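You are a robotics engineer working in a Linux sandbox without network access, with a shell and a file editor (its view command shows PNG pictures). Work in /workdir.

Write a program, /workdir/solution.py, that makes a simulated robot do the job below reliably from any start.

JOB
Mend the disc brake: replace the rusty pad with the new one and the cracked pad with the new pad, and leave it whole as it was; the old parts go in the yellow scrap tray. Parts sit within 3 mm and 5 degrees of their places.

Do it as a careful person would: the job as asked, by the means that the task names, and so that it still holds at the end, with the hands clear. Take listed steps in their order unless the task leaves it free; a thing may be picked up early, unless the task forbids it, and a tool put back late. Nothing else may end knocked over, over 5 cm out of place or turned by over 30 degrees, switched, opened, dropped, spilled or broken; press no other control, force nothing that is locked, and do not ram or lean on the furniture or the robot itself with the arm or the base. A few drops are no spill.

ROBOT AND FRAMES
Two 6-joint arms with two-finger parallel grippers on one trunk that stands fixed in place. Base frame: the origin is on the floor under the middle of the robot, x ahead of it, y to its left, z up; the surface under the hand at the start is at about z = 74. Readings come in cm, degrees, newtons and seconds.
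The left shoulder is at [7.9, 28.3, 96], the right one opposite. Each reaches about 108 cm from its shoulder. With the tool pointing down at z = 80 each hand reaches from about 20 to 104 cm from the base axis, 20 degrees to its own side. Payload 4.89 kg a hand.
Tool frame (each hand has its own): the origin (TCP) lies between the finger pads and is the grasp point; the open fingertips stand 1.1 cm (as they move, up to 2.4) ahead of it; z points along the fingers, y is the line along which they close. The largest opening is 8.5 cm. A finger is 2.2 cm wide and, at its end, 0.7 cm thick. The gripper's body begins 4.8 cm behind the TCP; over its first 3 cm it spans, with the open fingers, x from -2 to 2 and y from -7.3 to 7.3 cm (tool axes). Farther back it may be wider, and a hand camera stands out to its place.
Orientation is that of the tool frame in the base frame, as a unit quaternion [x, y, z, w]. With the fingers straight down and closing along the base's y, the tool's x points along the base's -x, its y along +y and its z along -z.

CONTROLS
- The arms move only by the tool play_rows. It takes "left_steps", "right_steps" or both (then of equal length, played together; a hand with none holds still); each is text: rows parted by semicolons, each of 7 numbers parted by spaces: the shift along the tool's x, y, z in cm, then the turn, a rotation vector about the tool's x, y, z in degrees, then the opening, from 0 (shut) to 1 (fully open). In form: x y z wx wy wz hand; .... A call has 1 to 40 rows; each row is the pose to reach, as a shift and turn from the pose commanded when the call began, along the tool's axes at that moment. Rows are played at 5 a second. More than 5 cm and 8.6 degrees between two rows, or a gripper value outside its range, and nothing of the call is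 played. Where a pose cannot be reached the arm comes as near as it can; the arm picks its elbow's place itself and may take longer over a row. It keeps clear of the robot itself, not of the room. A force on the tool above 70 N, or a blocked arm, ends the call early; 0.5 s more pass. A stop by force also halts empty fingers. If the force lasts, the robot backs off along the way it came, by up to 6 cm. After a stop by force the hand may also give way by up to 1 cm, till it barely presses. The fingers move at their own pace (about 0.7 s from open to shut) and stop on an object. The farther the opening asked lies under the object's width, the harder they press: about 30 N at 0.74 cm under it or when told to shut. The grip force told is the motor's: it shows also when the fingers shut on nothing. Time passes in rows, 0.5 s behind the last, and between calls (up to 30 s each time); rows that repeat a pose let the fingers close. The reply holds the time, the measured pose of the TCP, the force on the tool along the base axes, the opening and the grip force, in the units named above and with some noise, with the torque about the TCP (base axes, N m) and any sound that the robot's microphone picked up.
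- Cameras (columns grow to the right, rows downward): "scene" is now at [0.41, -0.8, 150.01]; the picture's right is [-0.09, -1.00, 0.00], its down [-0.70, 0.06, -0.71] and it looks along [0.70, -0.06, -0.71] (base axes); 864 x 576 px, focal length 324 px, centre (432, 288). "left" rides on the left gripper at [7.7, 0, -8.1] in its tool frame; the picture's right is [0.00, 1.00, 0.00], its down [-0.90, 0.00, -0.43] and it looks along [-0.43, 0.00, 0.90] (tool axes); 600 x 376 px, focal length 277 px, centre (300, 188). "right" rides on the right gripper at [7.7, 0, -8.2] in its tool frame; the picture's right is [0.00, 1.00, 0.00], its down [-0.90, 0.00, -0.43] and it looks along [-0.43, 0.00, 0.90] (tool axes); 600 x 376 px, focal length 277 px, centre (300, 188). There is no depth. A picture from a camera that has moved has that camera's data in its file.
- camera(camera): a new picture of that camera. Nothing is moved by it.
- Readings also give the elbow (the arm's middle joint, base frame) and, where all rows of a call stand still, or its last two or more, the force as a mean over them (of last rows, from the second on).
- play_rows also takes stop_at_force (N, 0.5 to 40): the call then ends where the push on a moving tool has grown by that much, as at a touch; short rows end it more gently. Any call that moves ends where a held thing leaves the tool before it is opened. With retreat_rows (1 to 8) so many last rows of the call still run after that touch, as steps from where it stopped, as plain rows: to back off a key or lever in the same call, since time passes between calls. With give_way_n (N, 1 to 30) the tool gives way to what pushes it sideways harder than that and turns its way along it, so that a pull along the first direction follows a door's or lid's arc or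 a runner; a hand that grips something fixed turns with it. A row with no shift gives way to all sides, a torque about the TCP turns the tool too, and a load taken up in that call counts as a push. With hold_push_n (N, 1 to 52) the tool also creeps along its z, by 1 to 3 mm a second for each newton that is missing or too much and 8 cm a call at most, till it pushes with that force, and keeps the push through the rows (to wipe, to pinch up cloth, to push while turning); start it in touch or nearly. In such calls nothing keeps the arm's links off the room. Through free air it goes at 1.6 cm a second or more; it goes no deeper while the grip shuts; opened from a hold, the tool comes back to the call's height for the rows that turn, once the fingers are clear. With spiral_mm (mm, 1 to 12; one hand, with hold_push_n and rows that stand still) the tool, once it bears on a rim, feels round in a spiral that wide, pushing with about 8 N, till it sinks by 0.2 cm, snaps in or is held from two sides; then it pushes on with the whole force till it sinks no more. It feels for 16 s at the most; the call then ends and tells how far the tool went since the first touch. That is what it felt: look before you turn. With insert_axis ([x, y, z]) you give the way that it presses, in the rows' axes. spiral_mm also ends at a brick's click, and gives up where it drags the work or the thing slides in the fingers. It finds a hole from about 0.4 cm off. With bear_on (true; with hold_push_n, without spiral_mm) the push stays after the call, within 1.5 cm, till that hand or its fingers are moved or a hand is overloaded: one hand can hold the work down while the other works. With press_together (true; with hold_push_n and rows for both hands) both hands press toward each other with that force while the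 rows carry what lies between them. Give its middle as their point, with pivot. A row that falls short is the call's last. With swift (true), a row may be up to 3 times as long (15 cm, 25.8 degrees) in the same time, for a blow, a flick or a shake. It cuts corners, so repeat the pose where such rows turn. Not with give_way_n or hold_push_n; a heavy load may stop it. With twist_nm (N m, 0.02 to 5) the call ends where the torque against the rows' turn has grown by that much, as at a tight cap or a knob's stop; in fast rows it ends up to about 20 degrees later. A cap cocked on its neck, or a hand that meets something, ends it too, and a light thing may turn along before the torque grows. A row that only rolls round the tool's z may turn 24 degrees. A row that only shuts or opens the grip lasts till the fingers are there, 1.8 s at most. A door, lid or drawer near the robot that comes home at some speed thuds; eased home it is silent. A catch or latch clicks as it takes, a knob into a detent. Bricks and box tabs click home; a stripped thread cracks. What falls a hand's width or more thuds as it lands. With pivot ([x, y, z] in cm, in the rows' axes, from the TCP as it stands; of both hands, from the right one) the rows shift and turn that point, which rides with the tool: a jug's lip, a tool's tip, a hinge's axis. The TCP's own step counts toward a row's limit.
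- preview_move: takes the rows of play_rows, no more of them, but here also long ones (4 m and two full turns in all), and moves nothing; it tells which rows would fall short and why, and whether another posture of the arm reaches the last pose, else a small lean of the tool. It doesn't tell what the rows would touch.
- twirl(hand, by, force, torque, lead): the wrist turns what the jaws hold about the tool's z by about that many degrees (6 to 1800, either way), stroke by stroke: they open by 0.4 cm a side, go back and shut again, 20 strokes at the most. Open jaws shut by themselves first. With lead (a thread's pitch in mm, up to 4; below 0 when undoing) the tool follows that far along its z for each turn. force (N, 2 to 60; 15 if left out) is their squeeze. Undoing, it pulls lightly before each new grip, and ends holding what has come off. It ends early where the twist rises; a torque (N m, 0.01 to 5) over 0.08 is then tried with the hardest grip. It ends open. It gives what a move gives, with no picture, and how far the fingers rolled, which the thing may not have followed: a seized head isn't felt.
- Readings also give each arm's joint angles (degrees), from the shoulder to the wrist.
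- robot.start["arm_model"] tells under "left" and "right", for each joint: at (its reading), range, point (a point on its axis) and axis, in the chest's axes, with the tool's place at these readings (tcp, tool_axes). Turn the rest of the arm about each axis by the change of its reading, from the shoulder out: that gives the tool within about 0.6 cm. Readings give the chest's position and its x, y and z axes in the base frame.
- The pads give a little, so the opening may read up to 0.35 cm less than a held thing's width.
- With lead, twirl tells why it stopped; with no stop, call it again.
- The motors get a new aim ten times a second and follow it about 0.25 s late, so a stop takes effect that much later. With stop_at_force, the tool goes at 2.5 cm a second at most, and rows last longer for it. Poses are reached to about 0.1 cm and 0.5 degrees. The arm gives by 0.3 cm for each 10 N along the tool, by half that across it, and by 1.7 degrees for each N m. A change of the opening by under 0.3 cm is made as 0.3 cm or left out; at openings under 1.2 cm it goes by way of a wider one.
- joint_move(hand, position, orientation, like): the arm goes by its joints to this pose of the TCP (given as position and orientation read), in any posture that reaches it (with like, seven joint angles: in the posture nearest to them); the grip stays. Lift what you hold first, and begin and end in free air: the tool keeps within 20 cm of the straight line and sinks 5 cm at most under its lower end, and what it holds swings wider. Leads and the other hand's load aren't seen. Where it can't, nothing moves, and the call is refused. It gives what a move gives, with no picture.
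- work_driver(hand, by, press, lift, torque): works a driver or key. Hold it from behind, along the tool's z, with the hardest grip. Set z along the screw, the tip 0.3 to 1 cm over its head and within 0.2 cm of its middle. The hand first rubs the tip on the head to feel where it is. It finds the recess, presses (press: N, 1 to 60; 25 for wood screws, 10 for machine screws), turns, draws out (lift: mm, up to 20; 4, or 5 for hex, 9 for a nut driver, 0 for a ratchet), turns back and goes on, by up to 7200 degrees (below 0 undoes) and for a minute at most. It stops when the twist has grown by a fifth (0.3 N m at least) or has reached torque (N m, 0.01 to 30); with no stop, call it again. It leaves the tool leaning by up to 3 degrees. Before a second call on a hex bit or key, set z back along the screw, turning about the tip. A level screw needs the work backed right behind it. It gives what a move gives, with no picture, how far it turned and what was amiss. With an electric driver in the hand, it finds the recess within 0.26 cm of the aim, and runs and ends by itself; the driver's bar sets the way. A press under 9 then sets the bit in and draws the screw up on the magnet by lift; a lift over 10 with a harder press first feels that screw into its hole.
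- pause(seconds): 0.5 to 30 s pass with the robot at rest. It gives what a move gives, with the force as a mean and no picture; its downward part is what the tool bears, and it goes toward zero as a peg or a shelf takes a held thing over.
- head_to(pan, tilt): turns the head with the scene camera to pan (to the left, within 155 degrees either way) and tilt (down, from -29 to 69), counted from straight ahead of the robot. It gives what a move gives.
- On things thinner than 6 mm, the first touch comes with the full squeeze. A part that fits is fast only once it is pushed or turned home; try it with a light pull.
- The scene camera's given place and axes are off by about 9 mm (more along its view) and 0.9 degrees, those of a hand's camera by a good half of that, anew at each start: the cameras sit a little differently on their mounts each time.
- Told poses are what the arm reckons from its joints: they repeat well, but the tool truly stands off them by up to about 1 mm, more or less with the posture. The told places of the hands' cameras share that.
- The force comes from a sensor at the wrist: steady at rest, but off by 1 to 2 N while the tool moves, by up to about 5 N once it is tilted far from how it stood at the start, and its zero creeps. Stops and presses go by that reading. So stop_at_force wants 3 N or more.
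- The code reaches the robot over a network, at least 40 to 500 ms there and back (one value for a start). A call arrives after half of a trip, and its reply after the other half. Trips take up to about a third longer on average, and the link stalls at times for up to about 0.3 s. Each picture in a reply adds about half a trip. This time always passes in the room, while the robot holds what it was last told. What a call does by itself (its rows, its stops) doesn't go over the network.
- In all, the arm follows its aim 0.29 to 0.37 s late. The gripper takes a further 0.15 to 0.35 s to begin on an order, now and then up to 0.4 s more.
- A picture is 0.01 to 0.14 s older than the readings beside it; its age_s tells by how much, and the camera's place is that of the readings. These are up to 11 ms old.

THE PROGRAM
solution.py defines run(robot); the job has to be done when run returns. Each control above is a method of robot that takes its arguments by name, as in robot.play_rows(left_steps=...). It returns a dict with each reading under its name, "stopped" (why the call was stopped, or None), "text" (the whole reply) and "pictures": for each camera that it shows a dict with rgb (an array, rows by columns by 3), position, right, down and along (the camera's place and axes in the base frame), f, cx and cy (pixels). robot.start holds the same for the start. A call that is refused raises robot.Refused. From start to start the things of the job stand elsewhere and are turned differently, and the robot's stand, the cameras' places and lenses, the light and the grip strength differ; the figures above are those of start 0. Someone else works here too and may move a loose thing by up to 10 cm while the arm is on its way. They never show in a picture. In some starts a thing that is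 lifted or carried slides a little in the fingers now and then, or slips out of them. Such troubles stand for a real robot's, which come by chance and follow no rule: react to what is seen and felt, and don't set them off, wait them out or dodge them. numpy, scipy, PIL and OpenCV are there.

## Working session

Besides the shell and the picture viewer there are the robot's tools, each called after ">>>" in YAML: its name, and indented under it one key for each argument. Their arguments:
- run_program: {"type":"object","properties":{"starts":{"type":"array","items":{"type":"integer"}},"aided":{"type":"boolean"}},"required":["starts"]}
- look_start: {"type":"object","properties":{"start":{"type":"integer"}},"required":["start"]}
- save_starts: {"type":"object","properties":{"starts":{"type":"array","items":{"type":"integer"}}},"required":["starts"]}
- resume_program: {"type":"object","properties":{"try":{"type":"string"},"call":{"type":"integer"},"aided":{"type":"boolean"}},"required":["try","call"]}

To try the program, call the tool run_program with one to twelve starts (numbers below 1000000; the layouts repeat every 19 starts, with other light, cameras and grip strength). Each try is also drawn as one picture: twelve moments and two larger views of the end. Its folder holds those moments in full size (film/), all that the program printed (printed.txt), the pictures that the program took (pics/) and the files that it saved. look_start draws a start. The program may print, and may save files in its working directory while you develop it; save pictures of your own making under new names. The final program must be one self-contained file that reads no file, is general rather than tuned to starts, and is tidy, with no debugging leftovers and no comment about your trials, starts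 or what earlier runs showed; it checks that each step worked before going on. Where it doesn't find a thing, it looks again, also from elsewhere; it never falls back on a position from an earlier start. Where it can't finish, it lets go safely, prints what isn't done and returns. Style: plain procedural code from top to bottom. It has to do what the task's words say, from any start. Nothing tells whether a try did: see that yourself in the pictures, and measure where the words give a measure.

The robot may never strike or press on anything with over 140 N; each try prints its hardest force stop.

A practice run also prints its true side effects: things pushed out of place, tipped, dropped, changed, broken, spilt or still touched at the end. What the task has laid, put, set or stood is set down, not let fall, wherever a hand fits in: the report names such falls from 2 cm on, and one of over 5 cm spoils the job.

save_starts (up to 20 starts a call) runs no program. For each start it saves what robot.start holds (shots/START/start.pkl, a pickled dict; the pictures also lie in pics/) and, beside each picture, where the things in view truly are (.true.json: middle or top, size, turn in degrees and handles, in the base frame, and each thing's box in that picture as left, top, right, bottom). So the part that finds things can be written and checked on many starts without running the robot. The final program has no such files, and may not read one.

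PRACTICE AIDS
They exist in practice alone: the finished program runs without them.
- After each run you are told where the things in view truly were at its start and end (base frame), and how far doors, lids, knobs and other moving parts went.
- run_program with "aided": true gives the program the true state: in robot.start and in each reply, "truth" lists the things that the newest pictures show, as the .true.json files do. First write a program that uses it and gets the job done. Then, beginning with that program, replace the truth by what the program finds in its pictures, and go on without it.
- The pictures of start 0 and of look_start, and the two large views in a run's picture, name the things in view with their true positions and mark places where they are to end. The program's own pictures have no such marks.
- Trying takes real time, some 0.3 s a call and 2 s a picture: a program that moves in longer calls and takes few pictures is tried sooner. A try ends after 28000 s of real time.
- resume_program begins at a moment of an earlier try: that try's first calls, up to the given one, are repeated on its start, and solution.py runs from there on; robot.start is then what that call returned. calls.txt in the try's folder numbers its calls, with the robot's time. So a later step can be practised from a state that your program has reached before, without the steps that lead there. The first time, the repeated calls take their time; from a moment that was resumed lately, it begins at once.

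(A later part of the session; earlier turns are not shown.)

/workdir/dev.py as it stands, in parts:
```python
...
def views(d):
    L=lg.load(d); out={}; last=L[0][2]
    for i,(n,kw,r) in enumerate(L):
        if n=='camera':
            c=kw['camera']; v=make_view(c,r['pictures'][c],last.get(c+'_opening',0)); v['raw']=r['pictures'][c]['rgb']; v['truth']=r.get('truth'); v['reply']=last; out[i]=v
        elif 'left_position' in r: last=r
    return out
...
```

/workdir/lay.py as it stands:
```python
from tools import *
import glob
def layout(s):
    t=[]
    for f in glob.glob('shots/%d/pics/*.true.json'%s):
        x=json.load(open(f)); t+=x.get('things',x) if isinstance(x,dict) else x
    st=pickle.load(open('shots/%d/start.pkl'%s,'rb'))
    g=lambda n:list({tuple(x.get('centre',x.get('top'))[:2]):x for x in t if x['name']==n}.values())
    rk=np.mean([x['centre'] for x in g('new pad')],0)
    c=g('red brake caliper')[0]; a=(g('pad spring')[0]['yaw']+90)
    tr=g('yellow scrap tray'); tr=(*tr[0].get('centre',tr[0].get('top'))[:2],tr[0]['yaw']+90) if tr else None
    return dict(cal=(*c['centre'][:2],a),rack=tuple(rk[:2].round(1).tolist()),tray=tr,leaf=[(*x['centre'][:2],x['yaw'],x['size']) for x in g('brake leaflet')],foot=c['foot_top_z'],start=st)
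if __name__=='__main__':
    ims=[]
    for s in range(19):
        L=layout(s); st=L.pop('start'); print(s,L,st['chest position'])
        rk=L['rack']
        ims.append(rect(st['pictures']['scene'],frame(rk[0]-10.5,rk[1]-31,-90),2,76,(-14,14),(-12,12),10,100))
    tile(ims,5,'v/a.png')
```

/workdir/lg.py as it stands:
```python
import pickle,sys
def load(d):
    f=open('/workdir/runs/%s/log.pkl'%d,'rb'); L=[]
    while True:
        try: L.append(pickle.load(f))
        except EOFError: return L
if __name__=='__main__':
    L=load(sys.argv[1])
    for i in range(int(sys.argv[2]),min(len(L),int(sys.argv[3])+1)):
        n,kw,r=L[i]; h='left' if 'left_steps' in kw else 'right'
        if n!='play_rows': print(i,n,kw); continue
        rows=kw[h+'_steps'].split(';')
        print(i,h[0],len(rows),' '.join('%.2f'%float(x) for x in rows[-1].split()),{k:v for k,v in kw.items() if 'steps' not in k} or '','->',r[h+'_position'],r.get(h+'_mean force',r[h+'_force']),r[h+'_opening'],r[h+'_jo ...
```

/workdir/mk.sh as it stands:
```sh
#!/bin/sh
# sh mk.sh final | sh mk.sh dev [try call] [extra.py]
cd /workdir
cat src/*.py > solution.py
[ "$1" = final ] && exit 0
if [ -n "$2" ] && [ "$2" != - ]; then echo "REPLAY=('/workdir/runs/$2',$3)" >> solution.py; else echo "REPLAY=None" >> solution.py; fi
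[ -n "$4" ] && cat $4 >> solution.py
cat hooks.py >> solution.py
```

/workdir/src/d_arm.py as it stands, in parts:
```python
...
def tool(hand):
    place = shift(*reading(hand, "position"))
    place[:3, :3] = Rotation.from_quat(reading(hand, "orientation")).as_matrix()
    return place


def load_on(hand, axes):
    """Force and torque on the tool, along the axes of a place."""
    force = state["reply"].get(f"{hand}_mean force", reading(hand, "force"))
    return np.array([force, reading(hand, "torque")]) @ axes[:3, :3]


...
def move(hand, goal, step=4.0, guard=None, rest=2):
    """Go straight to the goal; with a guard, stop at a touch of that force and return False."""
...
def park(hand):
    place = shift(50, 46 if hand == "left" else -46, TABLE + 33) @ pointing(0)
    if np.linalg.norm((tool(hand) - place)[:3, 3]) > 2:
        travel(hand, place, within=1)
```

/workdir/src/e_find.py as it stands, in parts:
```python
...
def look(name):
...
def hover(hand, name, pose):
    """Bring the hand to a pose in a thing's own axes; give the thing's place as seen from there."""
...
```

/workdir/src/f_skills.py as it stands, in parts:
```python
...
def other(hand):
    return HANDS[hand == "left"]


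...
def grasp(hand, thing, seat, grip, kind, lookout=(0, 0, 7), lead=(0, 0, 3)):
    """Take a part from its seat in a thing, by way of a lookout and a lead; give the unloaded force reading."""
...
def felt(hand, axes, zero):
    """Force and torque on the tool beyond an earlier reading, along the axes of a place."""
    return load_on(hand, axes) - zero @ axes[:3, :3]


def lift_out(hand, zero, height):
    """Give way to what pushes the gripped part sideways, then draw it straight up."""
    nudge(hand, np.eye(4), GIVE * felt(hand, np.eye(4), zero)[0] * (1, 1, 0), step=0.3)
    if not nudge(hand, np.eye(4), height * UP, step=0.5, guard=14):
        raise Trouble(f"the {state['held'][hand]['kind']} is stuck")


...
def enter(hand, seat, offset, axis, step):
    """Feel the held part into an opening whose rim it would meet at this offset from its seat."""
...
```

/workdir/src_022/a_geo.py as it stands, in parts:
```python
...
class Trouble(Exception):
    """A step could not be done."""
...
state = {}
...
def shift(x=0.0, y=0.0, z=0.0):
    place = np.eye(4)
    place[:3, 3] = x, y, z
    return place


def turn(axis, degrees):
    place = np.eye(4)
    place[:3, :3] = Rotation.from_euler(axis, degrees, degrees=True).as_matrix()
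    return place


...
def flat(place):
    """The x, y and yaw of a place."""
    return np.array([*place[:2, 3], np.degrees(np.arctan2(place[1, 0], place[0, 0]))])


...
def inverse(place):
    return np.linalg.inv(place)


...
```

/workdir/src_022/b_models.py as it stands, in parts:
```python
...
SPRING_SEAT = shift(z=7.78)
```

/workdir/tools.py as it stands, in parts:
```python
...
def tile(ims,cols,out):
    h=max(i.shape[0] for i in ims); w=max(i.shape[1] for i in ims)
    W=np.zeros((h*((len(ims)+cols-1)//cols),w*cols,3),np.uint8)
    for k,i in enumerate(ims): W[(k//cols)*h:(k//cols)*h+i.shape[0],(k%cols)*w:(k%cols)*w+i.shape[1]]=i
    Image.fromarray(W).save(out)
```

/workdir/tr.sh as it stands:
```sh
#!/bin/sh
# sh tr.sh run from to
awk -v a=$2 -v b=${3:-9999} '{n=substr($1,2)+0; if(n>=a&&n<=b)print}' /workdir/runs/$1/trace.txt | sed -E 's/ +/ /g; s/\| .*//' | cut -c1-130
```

>>> run_program:
  starts: [4,6,7,9,11,12,13,14,15,16,17,18]
  aided: true

```text
start 4: the program ran to its end; ended at 318 s after 127 calls; force stops 0; side effects: bp pin b is still touched; bp rig is still touched; picture: runs/023_start4/film.png
truly, at the start (base frame, cm): red brake caliper middle [82.6, 3.1, 78.6], turned 96.0 degrees; new pad middle [81.5, 25.4, 78.9], turned 90.0 degrees; new pad middle [81.5, 19.6, 78.9], turned -90.0 degrees; pad spring middle [82.6, 3.1, 83.4], turned -84.0 degrees; pad pin middle [80.6, 2.1, 82.4], turned -84.0 degrees; pad pin middle [84.6, 2.5, 82.4], turned -84.0 degrees; rusty pad middle [82.4, 4.5, 81.1], turned 96.0 degrees; cracked pad middle [82.7, 1.7, 81.1], turned -84.0 degrees; yellow scrap tray top [70.6, -19.9, 74.4], turned -90.0 degrees; yellow scrap tray middle [70.6, -19.9, 75.5], turned -90.0 degrees
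truly, at the end (base frame, cm): red brake caliper middle [83.0, 3.2, 78.6], turned 109.0 degrees; new pad middle [81.5, 25.4, 78.9], turned 90.0 degrees; new pad middle [81.5, 19.6, 78.9], turned -90.0 degrees; pad spring middle [83.0, 3.2, 83.4], turned -84.0 degrees; pad pin middle [69.1, -7.7, 75.9], turned 0.0 degrees; pad pin middle [73.0, -7.5, 77.1], turned 9.0 degrees; rusty pad middle [82.8, 4.5, 81.1], turned 96.0 degrees; cracked pad middle [83.1, 1.8, 81.1], turned -84.0 degrees; yellow scrap tray top [70.6, -19.9, 74.4], turned -90.0 degrees; yellow scrap tray middle [70.6, -19.9, 75.5], turned -90.0 degrees; brake leaflet middle [110.9, 14.1, 87.3], turned -90.0 degrees; relief plunger middle [74.0, -47.0, 75.6], turned -90.0 degrees
#127 TROUBLE in lay_pin Trouble the pin misses its groove
#127 ENDED BY the pin misses its groove
#127 end t=318 real 450

start 6: the program ran to its end; ended at 735 s after 275 calls; force stops 0; side effects: bp spring is still touched; picture: runs/023_start6/film.png
truly, at the start (base frame, cm): red brake caliper middle [84.4, 11.5, 78.6], turned 71.0 degrees; new pad middle [86.5, 30.4, 78.9], turned 90.0 degrees; new pad middle [86.5, 24.6, 78.9], turned -90.0 degrees; pad spring middle [84.4, 11.5, 83.4], turned -109.0 degrees; pad pin middle [82.3, 11.4, 82.4], turned -109.0 degrees; pad pin middle [86.0, 10.2, 82.4], turned -109.0 degrees; rusty pad middle [84.9, 12.8, 81.1], turned 71.0 degrees; cracked pad middle [84.0, 10.2, 81.1], turned -109.0 degrees; yellow scrap tray top [86.2, -21.8, 74.4], turned -94.0 degrees; dowel pin middle [74.0, -42.0, 75.9], turned -90.0 degrees; yellow scrap tray middle [86.2, -21.8, 75.5], turned -94.0 degrees; relief plunger middle [79.0, -42.0, 75.6], turned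 -90.0 degrees; dowel pin middle [74.0, -46.0, 75.9], turned -90.0 degrees; relief spring middle [79.0, -46.0, 75.8], turned -90.0 degrees; idler spindle middle [74.0, -50.5, 76.2], turned -90.0 degrees
truly, at the end (base frame, cm): red brake caliper middle [84.5, 11.5, 78.6], turned 72.0 degrees; new pad middle [85.0, 12.8, 81.1], turned 71.0 degrees; new pad middle [84.1, 10.2, 81.2], turned -109.0 degrees; pad spring middle [84.4, 11.4, 84.9], turned -111.0 degrees; pad pin middle [74.0, -4.3, 75.9], turned -1.0 degrees; pad pin middle [77.9, -4.1, 75.9], turned 0.0 degrees; rusty pad middle [82.3, -21.9, 75.1], turned 68.0 degrees; cracked pad middle [90.0, -21.7, 75.1], turned -104.0 degrees; yellow scrap tray top [86.2, -21.8, 74.4], turned -94.0 degrees; brake leaflet middle [111.8, 8.4, 87.3], turned -95.0 degrees; yellow scrap tray middle [86.2, -21.8, 75.5], turned -94.0 degrees; dowel pin middle [74.0, -46.0, 75.9], turned -90.0 degrees; idler spindle middle [74.0, -50.5, 76.2], turned -90.0 degrees; dowel pin middle [74.0, -42.0, 75.9], turned -90.0 degrees; drive gear middle [79.0, -50.5, 78.2], turned -90.0 degrees; relief spring middle [79.0, -46.0, 75.8], turned -90.0 degrees
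#275 TROUBLE in refit_spring Trouble the spring doesn't go down to its seat
#275 ENDED BY the spring doesn't go down to its seat
#275 end t=735 real 914

start 7: the program ran to its end; ended at 337 s after 138 calls; force stops 0; side effects: none; picture: runs/023_start7/film.png
truly, at the start (base frame, cm): red brake caliper middle [85.5, 15.6, 78.6], turned 83.0 degrees; new pad middle [81.5, 35.4, 78.9], turned 90.0 degrees; new pad middle [81.5, 29.6, 78.9], turned -90.0 degrees; pad spring middle [85.5, 15.6, 83.4], turned -97.0 degrees; pad pin middle [83.5, 15.0, 82.4], turned -97.0 degrees; rusty pad middle [85.7, 17.0, 81.1], turned 83.0 degrees; cracked pad middle [85.4, 14.2, 81.1], turned -97.0 degrees; yellow scrap tray top [84.6, -10.0, 74.4], turned -71.0 degrees; dowel pin middle [69.0, -37.0, 75.9], turned -90.0 degrees; yellow scrap tray middle [84.6, -10.0, 75.5], turned -71.0 degrees; relief plunger middle [74.0, -37.0, 75.6], turned -90.0 degrees; dowel pin middle [69.0, -41.0, 75.9], turned -90.0 degrees; relief spring middle [74.0, -41.0, 75.8], turned -90.0 degrees
truly, at the end (base frame, cm): red brake caliper middle [85.6, 15.6, 78.6], turned -113.0 degrees; new pad middle [81.5, 35.4, 78.9], turned 90.0 degrees; new pad middle [81.5, 29.6, 78.9], turned -90.0 degrees; pad spring middle [85.8, 15.7, 83.4], turned -98.0 degrees; pad pin middle [69.0, 0.7, 75.9], turned 0.0 degrees; pad pin middle [72.9, 0.7, 75.9], turned 0.0 degrees; rusty pad middle [85.8, 17.0, 81.1], turned 83.0 degrees; cracked pad middle [85.5, 14.2, 81.1], turned -97.0 degrees; yellow scrap tray top [84.6, -10.0, 74.4], turned -71.0 degrees; idler spindle middle [69.0, -45.5, 76.2], turned -90.0 degrees; dowel pin middle [69.0, -37.0, 75.9], turned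 -90.0 degrees; drive gear middle [74.0, -45.5, 78.2], turned -90.0 degrees
#129 TROUBLE in remove_spring Dropped a part slipped out of the fingers
#129 ENDED BY a part slipped out of the fingers
#129 drop at [85.69 15.65 89.48]
#138 end t=336 real 465

start 9: the program ran to its end; ended at 470 s after 177 calls; force stops 0; side effects: none; picture: runs/023_start9/film.png
truly, at the start (base frame, cm): red brake caliper middle [85.7, 13.9, 78.6], turned 47.0 degrees; new pad middle [86.5, 35.4, 78.9], turned 90.0 degrees; new pad middle [86.5, 29.6, 78.9], turned -90.0 degrees; pad spring middle [85.7, 13.9, 83.4], turned -133.0 degrees; pad pin middle [83.7, 14.7, 82.4], turned -133.0 degrees; pad pin middle [86.6, 12.0, 82.4], turned -133.0 degrees; rusty pad middle [86.6, 14.9, 81.1], turned 47.0 degrees; cracked pad middle [84.7, 12.9, 81.1], turned -133.0 degrees; yellow scrap tray top [80.3, -16.5, 74.4], turned -76.0 degrees; yellow scrap tray middle [80.3, -16.5, 75.5], turned -76.0 degrees; dowel pin middle [74.0, -37.0, 75.9], turned -90.0 degrees
truly, at the end (base frame, cm): red brake caliper middle [85.8, 13.9, 78.6], turned 48.0 degrees; new pad middle [86.4, 35.3, 78.9], turned 90.0 degrees; new pad middle [86.5, 29.6, 78.9], turned -90.0 degrees; pad spring middle [73.6, 32.5, 75.6], turned -91.0 degrees; pad pin middle [74.0, 0.8, 75.9], turned 0.0 degrees; pad pin middle [78.0, 0.7, 75.9], turned 0.0 degrees; rusty pad middle [76.5, -18.1, 75.1], turned 68.0 degrees; cracked pad middle [84.8, 12.9, 81.1], turned -133.0 degrees; yellow scrap tray top [80.3, -16.5, 74.4], turned -76.0 degrees; idler spindle middle [74.0, -45.5, 76.2], turned -90.0 degrees; dowel pin middle [74.0, -41.0, 75.9], turned -90.0 degrees; drive gear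 middle [79.0, -45.5, 78.2], turned -90.0 degrees; relief spring middle [79.0, -41.0, 75.8], turned -90.0 degrees
#168 TROUBLE in fit_pad Dropped a part slipped out of the fingers
#168 ENDED BY a part slipped out of the fingers
#168 drop at [86.49 35.26 95.21]
#177 end t=469 real 623

start 11: the program ran to its end; ended at 650 s after 230 calls; force stops 0; side effects: bp pad r is still touched; picture: runs/023_start11/film.png
truly, at the start (base frame, cm): red brake caliper middle [85.0, 5.3, 78.6], turned 105.0 degrees; new pad middle [81.5, 25.4, 78.9], turned 90.0 degrees; new pad middle [81.5, 19.6, 78.9], turned -90.0 degrees; pad spring middle [85.0, 5.3, 83.4], turned -75.0 degrees; pad pin middle [83.3, 4.0, 82.4], turned -75.0 degrees; pad pin middle [87.2, 5.1, 82.4], turned -75.0 degrees; rusty pad middle [84.7, 6.7, 81.1], turned 105.0 degrees; cracked pad middle [85.4, 4.0, 81.1], turned -75.0 degrees; yellow scrap tray top [82.2, -22.4, 74.4], turned -80.0 degrees
truly, at the end (base frame, cm): red brake caliper middle [85.1, 5.3, 78.6], turned -2.0 degrees; new pad middle [84.7, 6.6, 81.1], turned 106.0 degrees; new pad middle [85.3, 4.2, 86.8], turned -74.0 degrees; pad spring middle [68.3, 22.3, 75.6], turned -90.0 degrees; pad pin middle [68.9, -9.4, 75.9], turned 0.0 degrees; pad pin middle [73.0, -9.3, 75.9], turned -1.0 degrees; rusty pad middle [78.6, -23.7, 75.1], turned -81.0 degrees; cracked pad middle [86.1, -22.5, 75.1], turned 99.0 degrees; yellow scrap tray top [82.2, -22.4, 74.4], turned -80.0 degrees; brake leaflet middle [111.2, -5.5, 87.3], turned -86.0 degrees; yellow scrap tray middle [82.2, -22.4, 75.5], turned -80.0 degrees; dowel pin middle [69.0, -47.0, 75.9], turned -90.0 degrees; dowel pin middle [69.0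, -51.0, 75.9], turned -90.0 degrees; idler spindle middle [69.0, -55.5, 76.2], turned -90.0 degrees; drive gear middle [74.0, -55.5, 78.2], turned -90.0 degrees; relief plunger middle [74.0, -47.0, 75.6], turned -90.0 degrees
#230 TROUBLE in fit_pad Trouble the new pad doesn't go down to its seat
#230 ENDED BY the new pad doesn't go down to its seat
#230 end t=650 real 856

start 12: the program ran to its end; ended at 932 s after 372 calls; force stops 0; side effects: none; picture: runs/023_start12/film.png
truly, at the start (base frame, cm): red brake caliper middle [83.6, -1.9, 78.6], turned 86.0 degrees; new pad middle [81.5, 15.4, 78.9], turned 90.0 degrees; new pad middle [81.5, 9.6, 78.9], turned -90.0 degrees; pad spring middle [83.6, -1.9, 83.4], turned -94.0 degrees; pad pin middle [81.6, -2.6, 82.4], turned -94.0 degrees; pad pin middle [85.6, -2.9, 82.4], turned -94.0 degrees; rusty pad middle [83.7, -0.6, 81.1], turned 86.0 degrees; cracked pad middle [83.5, -3.3, 81.1], turned -94.0 degrees; yellow scrap tray top [84.4, -32.9, 74.4], turned -114.0 degrees; dowel pin middle [69.0, -57.0, 75.9], turned -90.0 degrees; yellow scrap tray middle [84.4, -32.9, 75.5], turned -114.0 degrees; relief plunger middle [74.0, -57.0, 75.6], turned -90.0 degrees; dowel pin middle [69.0, -61.0, 75.9], turned -90.0 degrees; relief spring middle [74.0, -61.0, 75.8], turned -90.0 degrees; drive gear middle [74.0, -65.5, 78.2], turned -90.0 degrees; idler spindle middle [69.0, -65.5, 76.2], turned -90.0 degrees
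truly, at the end (base frame, cm): red brake caliper middle [83.8, -1.9, 78.6], turned 86.0 degrees; new pad middle [83.9, -0.5, 81.1], turned 86.0 degrees; new pad middle [83.8, -3.4, 81.1], turned -94.0 degrees; pad spring middle [83.7, -2.0, 83.4], turned -93.0 degrees; pad pin middle [81.8, -2.6, 82.4], turned -2.0 degrees; pad pin middle [85.8, -2.8, 82.4], turned -2.0 degrees; rusty pad middle [87.9, -34.4, 75.1], turned -112.0 degrees; cracked pad middle [81.0, -31.1, 75.1], turned 68.0 degrees; yellow scrap tray top [84.4, -32.9, 74.4], turned -114.0 degrees; dowel pin middle [69.0, -57.0, 75.9], turned -90.0 degrees; dowel pin middle [69.0, -61.0, 75.9], turned -90.0 degrees; relief plunger middle [74.0, -57.0, 75.6], turned -90.0 degrees; idler spindle middle [69.0, -65.5, 76.2], turned -90.0 degrees; relief spring middle [74.0, -61.0, 75.8], turned -90.0 degrees; drive gear middle [74.0, -65.5, 78.2], turned -90.0 degrees
#372 end t=932 real 1386

start 13: the program ran to its end; ended at 497 s after 190 calls; force stops 0; side effects: bp pad l is still touched; picture: runs/023_start13/film.png
truly, at the start (base frame, cm): red brake caliper middle [78.2, 10.9, 78.6], turned 90.0 degrees; new pad middle [81.5, 35.4, 78.9], turned 90.0 degrees; new pad middle [81.5, 29.6, 78.9], turned -90.0 degrees; pad spring middle [78.2, 10.9, 83.4], turned -90.0 degrees; pad pin middle [76.2, 10.1, 82.4], turned -90.0 degrees; pad pin middle [80.2, 10.1, 82.4], turned -90.0 degrees; rusty pad middle [78.2, 12.3, 81.1], turned 90.0 degrees; cracked pad middle [78.2, 9.5, 81.1], turned -90.0 degrees; yellow scrap tray top [79.0, -15.7, 74.4], turned -92.0 degrees; dowel pin middle [69.0, -37.0, 75.9], turned -90.0 degrees; relief plunger middle [74.0, -37.0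, 75.6], turned -90.0 degrees; yellow scrap tray middle [79.0, -15.7, 75.5], turned -92.0 degrees; dowel pin middle [69.0, -41.0, 75.9], turned -90.0 degrees; relief spring middle [74.0, -41.0, 75.8], turned -90.0 degrees; drive gear middle [74.0, -45.5, 78.2], turned -90.0 degrees; idler spindle middle [69.0, -45.5, 76.2], turned -90.0 degrees
truly, at the end (base frame, cm): red brake caliper middle [78.3, 10.9, 78.6], turned 88.0 degrees; new pad middle [78.3, 11.9, 86.3], turned 90.0 degrees; new pad middle [81.5, 29.6, 78.9], turned -90.0 degrees; pad spring middle [68.5, 32.6, 75.6], turned -91.0 degrees; pad pin middle [69.0, 0.6, 75.9], turned 1.0 degrees; pad pin middle [73.0, 0.8, 75.9], turned 1.0 degrees; rusty pad middle [75.1, -16.5, 75.1], turned 56.0 degrees; cracked pad middle [78.3, 9.5, 81.1], turned -90.0 degrees; yellow scrap tray top [79.0, -15.7, 74.4], turned -92.0 degrees; yellow scrap tray middle [79.0, -15.7, 75.5], turned -92.0 degrees; idler spindle middle [69.0, -45.5, 76.2], turned -90.0 degrees; dowel pin middle [69.0, -41.0, 75.9], turned -90.0 degrees; brake leaflet middle [113.3, 23.4, 87.3], turned -86.0 degrees; drive gear middle [74.0, -45.5, 78.2], turned -90.0 degrees; relief spring middle [74.0, -41.0, 75.8], turned -90.0 degrees; relief plunger middle [74.0, -37.0, 75.6], turned -90.0 degrees
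#148   inhand rusty pad [ 0.05 -0.1  -0.47] 88.0 30
#168   inhand new pad [-0.03 -0.11 -0.41] 90.0 2
#190 TROUBLE in fit_pad Trouble the new pad doesn't go down to its seat
#190 ENDED BY the new pad doesn't go down to its seat
#190 end t=497 real 663

start 14: the program ran to its end; ended at 632 s after 261 calls; force stops 0; side effects: bp spring is still touched; picture: runs/023_start14/film.png
truly, at the start (base frame, cm): red brake caliper middle [82.3, 8.4, 78.6], turned 86.0 degrees; new pad middle [91.5, 25.4, 78.9], turned 90.0 degrees; new pad middle [91.5, 19.6, 78.9], turned -90.0 degrees; pad spring middle [82.3, 8.4, 83.4], turned -94.0 degrees; pad pin middle [80.2, 7.8, 82.4], turned -94.0 degrees; pad pin middle [84.2, 7.5, 82.4], turned -94.0 degrees; rusty pad middle [82.4, 9.8, 81.1], turned 86.0 degrees; cracked pad middle [82.2, 7.0, 81.1], turned -94.0 degrees; yellow scrap tray top [84.1, -28.7, 74.4], turned -96.0 degrees; yellow scrap tray middle [84.1, -28.7, 75.5], turned -96.0 degrees; dowel pin middle [79.0, -47.0, 75.9], turned -90.0 degrees; dowel pin middle [79.0, -51.0, 75.9], turned -90.0 degrees; relief plunger middle [84.0, -47.0, 75.6], turned -90.0 degrees; relief spring middle [84.0, -51.0, 75.8], turned -90.0 degrees; idler spindle middle [79.0, -55.5, 76.2], turned -90.0 degrees; drive gear middle [84.0, -55.5, 78.2], turned -90.0 degrees
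truly, at the end (base frame, cm): red brake caliper middle [82.3, 8.4, 78.6], turned 96.0 degrees; new pad middle [82.5, 9.8, 81.1], turned 86.0 degrees; new pad middle [82.2, 7.1, 81.2], turned -94.0 degrees; pad spring middle [82.2, 8.3, 84.9], turned -96.0 degrees; pad pin middle [79.0, -9.4, 75.9], turned -1.0 degrees; pad pin middle [82.9, -9.4, 75.9], turned 0.0 degrees; rusty pad middle [80.2, -28.4, 75.1], turned -99.0 degrees; cracked pad middle [88.0, -28.3, 75.1], turned 81.0 degrees; yellow scrap tray top [84.1, -28.7, 74.4], turned -96.0 degrees; brake leaflet middle [115.5, 8.0, 87.3], turned -84.0 degrees; yellow scrap tray middle [84.1, -28.7, 75.5], turned -96.0 degrees; dowel pin middle [79.0, -47.0, 75.9], turned -90.0 degrees; dowel pin middle [79.0, -51.0, 75.9], turned -90.0 degrees; idler spindle middle [79.0, -55.5, 76.2], turned -90.0 degrees
#191   inhand cracked pad [-0.05  0.18 -0.7 ] 84.0 30
#261 TROUBLE in refit_spring Trouble the spring doesn't go down to its seat
#261 ENDED BY the spring doesn't go down to its seat
#261 end t=632 real 846

start 15: the program ran to its end; ended at 819 s after 329 calls; force stops 0; side effects: bp rig is still touched; picture: runs/023_start15/film.png
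truly, at the start (base frame, cm): red brake caliper middle [87.5, 10.9, 78.6], turned 94.0 degrees; new pad middle [86.5, 30.4, 78.9], turned 90.0 degrees; new pad middle [86.5, 24.6, 78.9], turned -90.0 degrees; pad spring middle [87.5, 10.9, 83.4], turned -86.0 degrees; pad pin middle [85.6, 10.0, 82.4], turned -86.0 degrees; rusty pad middle [87.4, 12.3, 81.1], turned 94.0 degrees; cracked pad middle [87.6, 9.5, 81.1], turned -86.0 degrees; yellow scrap tray top [84.2, -21.2, 74.4], turned -84.0 degrees; dowel pin middle [74.0, -42.0, 75.9], turned -90.0 degrees
truly, at the end (base frame, cm): red brake caliper middle [87.8, 11.4, 78.6], turned 116.0 degrees; new pad middle [87.7, 12.8, 81.1], turned 94.0 degrees; new pad middle [87.9, 10.1, 81.1], turned -86.0 degrees; pad spring middle [87.9, 11.4, 83.4], turned -86.0 degrees; pad pin middle [74.0, -4.3, 75.9], turned 0.0 degrees; pad pin middle [89.3, 11.2, 83.8], turned -3.0 degrees; rusty pad middle [80.7, -21.7, 75.1], turned -71.0 degrees; cracked pad middle [89.1, -21.0, 75.1], turned 109.0 degrees; yellow scrap tray top [84.2, -21.2, 74.4], turned -84.0 degrees; brake leaflet middle [113.3, -1.8, 87.3], turned -85.0 degrees; yellow scrap tray middle [84.2, -21.2, 75.5], turned -84.0 degrees
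#329 TROUBLE in press_pin Trouble the pin doesn't go home
#329 ENDED BY the pin doesn't go home
#329 end t=819 real 1145

start 16: the program ran to its end; ended at 989 s after 358 calls; force stops 0; side effects: none; picture: runs/023_start16/film.png
truly, at the start (base frame, cm): red brake caliper middle [80.6, 19.0, 78.6], turned 82.0 degrees; new pad middle [86.5, 35.4, 78.9], turned 90.0 degrees; new pad middle [86.5, 29.6, 78.9], turned -90.0 degrees; pad spring middle [80.6, 19.0, 83.4], turned -98.0 degrees; pad pin middle [78.5, 18.5, 82.4], turned -98.0 degrees; pad pin middle [82.5, 18.0, 82.4], turned -98.0 degrees; rusty pad middle [80.8, 20.4, 81.1], turned 82.0 degrees; cracked pad middle [80.4, 17.7, 81.1], turned -98.0 degrees; yellow scrap tray top [80.0, -13.8, 74.4], turned -77.0 degrees; yellow scrap tray middle [80.0, -13.8, 75.5], turned -77.0 degrees
truly, at the end (base frame, cm): red brake caliper middle [80.8, 19.1, 78.6], turned 82.0 degrees; new pad middle [81.1, 20.5, 81.1], turned 82.0 degrees; new pad middle [80.7, 17.8, 81.1], turned -98.0 degrees; pad spring middle [80.6, 19.1, 83.4], turned -98.0 degrees; pad pin middle [78.8, 18.7, 82.4], turned -6.0 degrees; pad pin middle [82.7, 18.1, 82.4], turned -7.0 degrees; rusty pad middle [76.4, -15.1, 75.1], turned 104.0 degrees; cracked pad middle [84.0, -13.5, 75.1], turned -75.0 degrees; yellow scrap tray top [80.0, -13.8, 74.4], turned -77.0 degrees; idler spindle middle [74.0, -45.5, 76.2], turned -90.0 degrees; dowel pin middle [74.0, -37.0, 75.9], turned -90.0 degrees; drive gear middle [79.0, -45.5, 78.2], turned -90.0 degrees; relief plunger middle [79.0, -37.0, 75.6], turned -90.0 degrees
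#358 end t=989 real 1410

start 17: the program ran to its end; ended at 344 s after 143 calls; force stops 0; side effects: none; picture: runs/023_start17/film.png
truly, at the start (base frame, cm): red brake caliper middle [86.2, 4.3, 78.6], turned 92.0 degrees; new pad middle [81.5, 25.4, 78.9], turned 90.0 degrees; new pad middle [81.5, 19.6, 78.9], turned -90.0 degrees; pad spring middle [86.2, 4.3, 83.4], turned -88.0 degrees; pad pin middle [84.2, 3.4, 82.4], turned -88.0 degrees; pad pin middle [88.2, 3.6, 82.4], turned -88.0 degrees; rusty pad middle [86.1, 5.7, 81.1], turned 92.0 degrees; cracked pad middle [86.2, 2.9, 81.1], turned -88.0 degrees; yellow scrap tray top [85.9, -29.1, 74.4], turned -51.0 degrees; yellow scrap tray middle [85.9, -29.1, 75.5], turned -51.0 degrees; dowel pin middle [69.0, -47.0, 75.9], turned -90.0 degrees; relief plunger middle [74.0, -47.0, 75.6], turned -90.0 degrees; dowel pin middle [69.0, -51.0, 75.9], turned -90.0 degrees; relief spring middle [74.0, -51.0, 75.8], turned -90.0 degrees; pump cover middle [86.0, -48.5, 75.3], turned -90.0 degrees; drive gear middle [74.0, -55.5, 78.2], turned -90.0 degrees
truly, at the end (base frame, cm): red brake caliper middle [86.2, 4.3, 78.6], turned -97.0 degrees; new pad middle [81.5, 25.4, 78.9], turned 90.0 degrees; new pad middle [81.5, 19.6, 78.9], turned -90.0 degrees; pad spring middle [67.4, 25.8, 75.6], turned 1.0 degrees; pad pin middle [69.0, -9.4, 75.9], turned 0.0 degrees; pad pin middle [73.0, -9.3, 75.9], turned 0.0 degrees; rusty pad middle [86.2, 5.7, 81.1], turned 92.0 degrees; cracked pad middle [86.3, 2.9, 81.1], turned -88.0 degrees; yellow scrap tray top [85.9, -29.1, 74.4], turned -51.0 degrees; dowel pin middle [69.0, -47.0, 75.9], turned -90.0 degrees; idler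 spindle middle [69.0, -55.5, 76.2], turned -90.0 degrees; drive gear middle [74.0, -55.5, 78.2], turned -90.0 degrees; relief plunger middle [74.0, -47.0, 75.6], turned -90.0 degrees
#134 TROUBLE in remove_spring Dropped a part slipped out of the fingers
#134 ENDED BY a part slipped out of the fingers
#134 drop at [72.26 18.86 91.04]
#143 end t=344 real 481

start 18: the program ran to its end; ended at 703 s after 266 calls; force stops 0; side effects: bp spring is still touched; picture: runs/023_start18/film.png
truly, at the start (base frame, cm): red brake caliper middle [83.2, 9.5, 78.6], turned 96.0 degrees; new pad middle [81.5, 25.4, 78.9], turned 90.0 degrees; new pad middle [81.5, 19.6, 78.9], turned -90.0 degrees; pad spring middle [83.2, 9.5, 83.4], turned -84.0 degrees; pad pin middle [81.3, 8.5, 82.4], turned -84.0 degrees; pad pin middle [85.2, 8.9, 82.4], turned -84.0 degrees; rusty pad middle [83.0, 10.8, 81.1], turned 96.0 degrees; cracked pad middle [83.3, 8.1, 81.1], turned -84.0 degrees; yellow scrap tray top [84.5, -22.9, 74.4], turned -127.0 degrees
truly, at the end (base frame, cm): red brake caliper middle [83.2, 9.5, 78.6], turned 88.0 degrees; new pad middle [83.1, 10.8, 81.1], turned 96.0 degrees; new pad middle [83.4, 8.1, 81.2], turned -84.0 degrees; pad spring middle [83.2, 9.3, 84.9], turned -85.0 degrees; pad pin middle [69.0, -9.4, 75.9], turned 0.0 degrees; pad pin middle [73.0, -9.3, 75.9], turned 0.0 degrees; rusty pad middle [87.8, -25.0, 75.1], turned -126.0 degrees; cracked pad middle [81.6, -20.3, 75.1], turned 54.0 degrees; yellow scrap tray top [84.5, -22.9, 74.4], turned -127.0 degrees; brake leaflet middle [115.2, 6.5, 87.3], turned -88.0 degrees; yellow scrap tray middle [84.5, -22.9, 75.5], turned -127.0 degrees; dowel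 pin middle [69.0, -47.0, 75.9], turned -90.0 degrees; dowel pin middle [69.0, -51.0, 75.9], turned -90.0 degrees; idler spindle middle [69.0, -55.5, 76.2], turned -90.0 degrees; drive gear middle [74.0, -55.5, 78.2], turned -90.0 degrees; relief plunger middle [74.0, -47.0, 75.6], turned -90.0 degrees
#266 TROUBLE in refit_spring Trouble the spring doesn't go down to its seat
#266 ENDED BY the spring doesn't go down to its seat
#266 end t=702 real 889
```

```bash
cd /workdir; n=$(grep "== refit" runs/023_start6/trace.txt | cut -d' ' -f1 | tr -d '#'); sh tr.sh 023_start6 $((n-12)) $((n+32)); echo; n=$(grep "== refit" runs/022_start6/trace.txt | cut -d' ' -f1 | tr -d '#'); sh tr.sh 022_start6 $((n-8)) $((n+25))
```

```text
#213 inhand new pad [-0.02 -0.21 0.09] -109.0 0
#213 refine [ 84.47 11.41 -19.25] 0.89
#213 refine [ 84.48 11.41 -19.26] 0.89
#213 sight left caliper True 
#215 move l [-0. -1.55 8.85] o1.80 F[-0.6 0.3 -2.7] T [-0.11 -0.08 0.07] 
#216 move l [-0. -1.59 8.71] o1.80 F[-0.4 -0. -2.4] T [-0.04 -0.04 0.05] 
#217 move l [ 0.02 -1.48 8.47] o1.80 F[-0. 0.6 -2.5] T [-0.16 0.02 0.04] 
#217 enter [ 0. -0.3 6.45]
#218 move l [ 0.06 -1.93 8.32] o1.80 F[-0.1 0.8 -2.3] T [-0.16 0.01 0.04] 
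#219 move l [-0.01 -2.01 7.13] o1.80 F[-0.1 1.2 -2.3] T [-0.12 0.01 0.04] 
#220 move l [-0.04 -1.96 6.25] o1.80 F[ 0. 0.7 -2.8] T [-0.15 0.02 0.03] 
#221 move l [-0. -1.86 4.81] o1.80 F[-0.1 0.6 -2.2] T [-0.32 0. 0.06] 
#222 move l [ 0.03 -1.83 2.76] o1.80 F[ 0.8 -1.9 0.1] T [-0.19 0.01 0.13] STOP
#224 == refit_spring left t=623
#228 refine [73.53 27.41 -1.92] 0.74
#228 refine [73.53 27.41 -1.92] 0.74
#228 sight left spring True 
#230 move l [-15.61 11.51 4.04] o2.85 F[ 0.4 -0. -0.1] T [-0.03 0.08 0.03] 
#235 refine [73.73 26.91 -7.51] 0.00
#235 refine [75.69 36.42 2.8 ] 0.61
#235 sight left spring True 
#239 refine [75.7 36.36 2.92] 0.85
#239 refine [75.7 36.36 2.92] 0.85
#239 sight left spring True 
#241 move l [-16.54 20.69 4.05] o2.80 F[-0.1 -0.1 0.2] T [ 0.04 -0.06 0.03] 
#242 grasp l [-16.55 20.71 -0.02] o1.40 F[-0.2 -0.2 0.2] grip 29
#244 move l [-16.54 20.72 1.02] o1.40 F[ 0.2 -0.3 -0.6] T [0. 0.05 0.02] 
#247 inhand pad spring [0.02 0.12 0.06] -109.0 0
#247 refine [ 84.47 11.42 -19.18] 0.92
#247 refine [ 84.47 11.42 -19.18] 0.92
#247 sight left caliper True 
#249 move l [ 0.03 0.06 11.09] o1.40 F[0.7 0.1 0.2] T [-0.02 0.1 0.04] 
#250 move l [-0.03 -0.07 10.96] o1.40 F[ 0.8 0.4 -0. ] T [-0.07 0.11 0.03] 
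#251 move l [ 0.01 0.02 10.71] o1.40 F[ 0.2 -0.1 -0.7] T [0.01 0.01 0.04] 
#251 enter [0. 0. 3.7]
#255 move l [0. 0.15 9.22] o1.40 F[-0.4 -0.3 -0.5] T [-0.02 -0.07 0.05] STOP

#204 move l [ 0.03 -1.53 8.94] o1.80 F[-0.2 0.9 -2.2] T [-0.17 -0.05 0.06] 
#204 enter [ 0. -0.3 6.45]
#205 move l [-0.06 -1.49 8.38] o1.80 F[-0.3 0.3 -2.2] T [-0.07 -0.05 0.04] 
#206 move l [ 0.01 -1.97 8.4 ] o1.80 F[-0.2 0.8 -2.9] T [-0.04 -0. -0.01] 
#207 move l [ 0.06 -1.98 7.31] o1.80 F[-0.3 0.6 -3.2] T [-0.08 -0.02 0.04] 
#208 move l [ 0.01 -1.9 6.27] o1.80 F[ 0. 0.5 -2.6] T [-0.11 0.01 0.03] 
#209 move l [-0.07 -1.88 4.8 ] o1.80 F[ 1. 0.1 -3.1] T [-0.27 -0.01 0. ] 
#210 move l [-0.09 -1.88 2.76] o1.80 F[-0.5 0.6 2.6] T [-0.13 -0.03 0.05] STOP
#212 == refit_spring left t=586
#216 refine [73.53 27.35 -0.35] 0.89
#216 refine [73.53 27.36 -0.38] 0.88
#216 sight left spring True 
#218 move l [-15.61 11.42 4.01] o2.85 F[ 0.4 0. -0.2] T [-0.04 0.04 0.04] 
#219 grasp l [-15.6 11.42 -0.06] o1.40 F[ 0.5 0.1 -0.2] grip 29
#221 move l [-15.6 11.45 0.93] o1.40 F[-0. 0.1 -0.4] T [-0.02 0.02 0.01] 
#224 inhand pad spring [0.02 0.21 0.12] -109.0 0
#224 refine [ 84.51 11.34 -18.95] 0.85
#224 refine [ 84.51 11.34 -18.95] 0.86
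#224 sight left caliper True 
#226 move l [ 0.01 0.09 11.42] o1.40 F[0.9 0.1 5.4] T [ 0.11 -0.06 0.02] 
#229 move l [ 0.01 -0.13 11.17] o1.40 F[0.3 0. 0. ] T [-0.02 0.06 0.02] 
#229 enter [ 0. -0.1 3.7]
#233 move l [-0.01 0.05 7.73] o1.40 F[0.3 0.1 0.9] T [-0.02 0.07 0.04] STOP
#236 == take_pin 1 t=647
#236 == steady t=647
```

```bash
cd /workdir && for s in 6 14 18; do n=$(grep "== refit" runs/023_start$s/trace.txt | cut -d' ' -f1 | tr -d '#'); sh tr.sh 023_start$s $((n+5)) | grep -E "inhand|STOP|enter" ; echo; done; python - <<'E'
from dev import *
ims=[]
for s in (6,14,18):
    V=views('023_start%d'%s); k=list(V)[-1]; ims.append(cv2.resize(V[k]['raw'][20:290,160:440],None,fx=1.5,fy=1.5,interpolation=cv2.INTER_CUBIC))
tile(ims,3,'v/a.png')
E
```

```text
#247 inhand pad spring [0.02 0.12 0.06] -109.0 0
#251 enter [0. 0. 3.7]
#255 move l [0. 0.15 9.22] o1.40 F[-0.4 -0.3 -0.5] T [-0.02 -0.07 0.05] STOP
#259 move l [ 0.02 -0.17 9.29] o1.40 F[-0.3 0.4 0.7] T [-0.04 -0.04 0.05] STOP
#263 move l [-0.03 0.13 9.28] o1.40 F[ 0.6 -0.2 0.7] T [-0. 0.09 0.04] STOP
#267 move l [-0.04 0.13 9.28] o1.40 F[0.3 0.2 1.1] T [-0.04 0.12 0.03] STOP
#271 move l [ 0. -0.15 9.28] o1.40 F[0.5 0.4 0.4] T [0.01 0.1 0.03] STOP
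#275 move l [-0.04 -0.14 9.27] o1.40 F[0.4 0.8 0.9] T [0.04 0.07 0.04] STOP

#233 inhand pad spring [ 0.03 0.22 -0. ] -94.0 0
#237 enter [0. 0. 3.7]
#241 move l [-0.01 0.11 9.29] o1.41 F[-0.7 -0.2 1.1] T [-0. -0.12 0.03] STOP
#245 move l [ 0.07 -0.2 9.31] o1.41 F[-0.9 0.8 1.1] T [-0.09 -0.11 0.02] STOP
#249 move l [0.03 0.14 9.3 ] o1.41 F[-0.8 -0.1 1.2] T [-0.01 -0.12 0.02] STOP
#253 move l [-0.03 0.15 9.28] o1.41 F[-0.8 -0.2 1.6] T [-0.01 -0.12 0.02] STOP
#257 move l [ 0. -0.17 9.3 ] o1.41 F[-0.8 0.3 1.8] T [-0.04 -0.1 0.01] STOP
#261 move l [ 0.01 -0.14 9.29] o1.41 F[-1. 0.5 0.4] T [-0.03 -0.14 0.03] STOP

#238 inhand pad spring [0.02 0.03 0.02] -84.0 1
#242 enter [0. 0. 3.7]
#246 move l [0.08 0.15 9.3 ] o1.41 F[-0.3 -0.4 0.6] T [ 0.01 -0.06 -0.01] STOP
#250 move l [ 0.02 -0.17 9.28] o1.41 F[-0.2 -0.2 -0.2] T [ 0.07 -0.04 0. ] STOP
#254 move l [-0.03 0.12 9.31] o1.41 F[ 0. -0.8 0.5] T [ 0.09 -0.03 -0.01] STOP
#258 move l [0.06 0.1 9.3 ] o1.41 F[ 0.1 -0.8 0.7] T [ 0.12 -0.03 -0.01] STOP
#262 move l [ 0.07 -0.16 9.33] o1.41 F[-0.1 -0.1 0.6] T [ 0.04 -0.01 -0.01] STOP
#266 move l [ 0.09 -0.18 9.32] o1.41 F[-0.5 -0.2 0.9] T [ 0.06 -0.07 0. ] STOP
```

View /workdir/v/a.png

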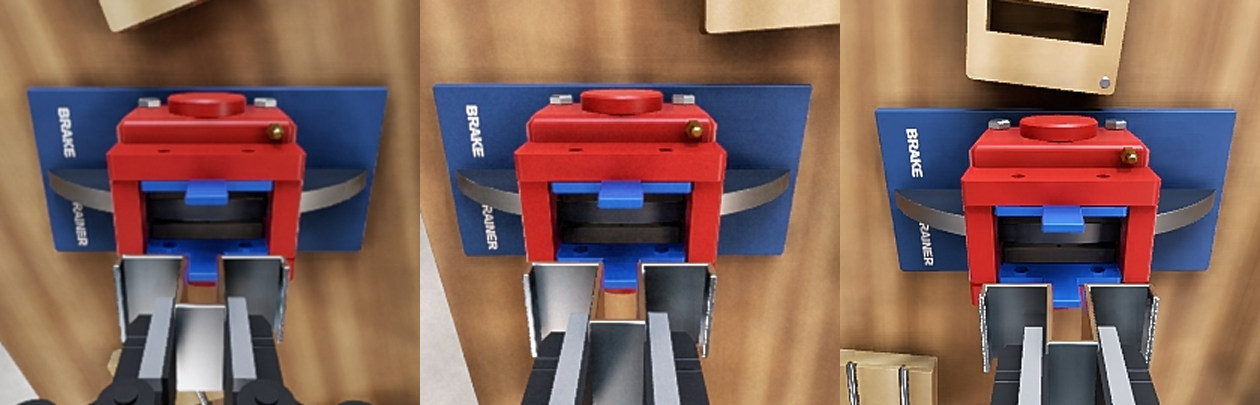

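```bash
cd /workdir && cat > x1.py <<'E'
def refit_spring(hand, grip):
    park(other(hand))
    lift_out(hand, grasp(hand, "spring", np.eye(4), grip, "spring"), 1)
    del state["places"]["spring"]
    seat = hover(hand, "caliper", shift(z=8) @ SPRING_SEAT @ grip) @ SPRING_SEAT
    offset, zero = enter(hand, seat, (0, 0, 3.7), 1, 0.1)
    def probe(x,y,yaw):
        P=seat@shift(x,y,0)@turn('z',yaw)
        move(hand,P@shift(z=2.0)@grip,step=.3,rest=4); zero=load_on(hand,np.eye(4))
        move(hand,P@shift(z=1.2)@grip,step=.2,rest=5)
        f,t=felt(hand,seat,zero); t=100*t+np.cross(grip[:3,3],f); R=inverse(seat)@tool(hand)@inverse(grip)
        print(x,y,yaw,'at',R[:3,3].round(2),'yaw %.1f'%flat(R)[2],'F',f.round(1),'contact',(np.array([-t[1],t[0]])/max(f[2],.5)).round(1))
        move(hand,P@shift(z=2.0)@grip,step=.3,rest=0)
    for a in [(0,0,0),(0,.15,0),(0,-.15,0),(0,0,0),(0,0,1),(0,0,2),(0,0,3),(0,0,-1),(0,0,-2),(0,0,-3),(0,.3,0),(0,-.3,0),(0,0,0)]: probe(*a)
    look(hand)
    raise Trouble('done')
E
sh mk.sh dev 023_start18 242 x1.py; sed -n 240,244p runs/023_start18/calls.txt
```

```text
240 646.8 s play_rows
241 648.9 s play_rows
242 651.4 s play_rows
243 653.2 s play_rows
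244 654.7 s play_rows
```

>>> resume_program:
  try: "023_start18"
  call: 242
  aided: true

```text
start 18: the program ran to its end; ended at 752 s after 40 calls; force stops 0; side effects: bp spring is still touched; picture: runs/024_start18/film.png
truly, at the start (base frame, cm): red brake caliper middle [83.2, 9.5, 78.6], turned 96.0 degrees; new pad middle [81.5, 25.4, 78.9], turned 90.0 degrees; new pad middle [81.5, 19.6, 78.9], turned -90.0 degrees; pad spring middle [83.2, 9.5, 83.4], turned -84.0 degrees; pad pin middle [81.3, 8.5, 82.4], turned -84.0 degrees; pad pin middle [85.2, 8.9, 82.4], turned -84.0 degrees; rusty pad middle [83.0, 10.8, 81.1], turned 96.0 degrees; cracked pad middle [83.3, 8.1, 81.1], turned -84.0 degrees; yellow scrap tray top [84.5, -22.9, 74.4], turned -127.0 degrees
truly, at the end (base frame, cm): red brake caliper middle [83.2, 9.5, 78.6], turned 99.0 degrees; new pad middle [83.1, 10.8, 81.1], turned 96.0 degrees; new pad middle [83.4, 8.1, 81.1], turned -84.0 degrees; pad spring middle [83.1, 9.5, 85.3], turned -84.0 degrees; pad pin middle [69.0, -9.4, 75.9], turned 0.0 degrees; pad pin middle [73.0, -9.3, 75.9], turned 0.0 degrees; rusty pad middle [87.8, -25.0, 75.1], turned -126.0 degrees; cracked pad middle [81.6, -20.3, 75.1], turned 54.0 degrees; yellow scrap tray top [84.5, -22.9, 74.4], turned -127.0 degrees; brake leaflet middle [115.2, 6.5, 87.3], turned -88.0 degrees; yellow scrap tray middle [84.5, -22.9, 75.5], turned -127.0 degrees; dowel pin middle [69.0, -47.0, 75.9], turned -90.0 degrees; dowel pin middle [69.0, -51.0, 75.9], turned -90.0 degrees; idler spindle middle [69.0, -55.5, 76.2], turned -90.0 degrees; drive gear middle [74.0, -55.5, 78.2], turned -90.0 degrees; relief plunger middle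 [74.0, -47.0, 75.6], turned -90.0 degrees
0 0 0 at [0.   0.01 1.21] yaw -0.1 F [-0.  -0.2  0. ] contact [-3.3  8. ]
0 0.15 0 at [-0.02  0.18  1.51] yaw -0.1 F [-1.7 -1.7  5.9] contact [1.8 1.3]
0 -0.15 0 at [-0.01 -0.22  1.53] yaw 0.4 F [-0.2  0.5  5.7] contact [-1.9 -1.7]
0 0 0 at [-0.06  0.02  1.25] yaw -0.1 F [ 0.2 -0.   0.3] contact [-7.5 -1.2]
0 0 1 at [0.01 0.02 1.24] yaw 1.3 F [-0.2 -0.3  0.3] contact [19.1 14.6]
0 0 2 at [0.06 0.06 1.51] yaw 2.2 F [-1.2  0.   6.2] contact [2.1 1.8]
0 0 3 at [ 0.03 -0.03  1.53] yaw 3.1 F [-0.5  0.2  5.9] contact [-2.3 -1.5]
0 0 -1 at [-0.05 -0.01  1.22] yaw -1.0 F [ 0.1 -0.4  0.3] contact [-13.9  11.1]
0 0 -2 at [-0.03 -0.03  1.21] yaw -2.0 F [ 0.3 -0.   0.5] contact [-13.   -6.5]
0 0 -3 at [ 0.03 -0.06  1.53] yaw -3.0 F [-1.4 -0.   6.1] contact [ 2.9 -1.9]
0 0.3 0 at [-0.01  0.16  1.54] yaw -0.3 F [-0.9 -1.7  5.7] contact [-0.2  1.8]
0 -0.3 0 at [ 0.01 -0.21  1.26] yaw 0.2 F [0.1 3.1 1.3] contact [-5.3 -5.4]
0 0 0 at [ 0.04 -0.04  1.24] yaw -0.3 F [-0.1 -0.1  0.6] contact [-7.  -7.3]
#282 TROUBLE in refit_spring Trouble done
#282 ENDED BY done
#282 end t=751 real 157
```

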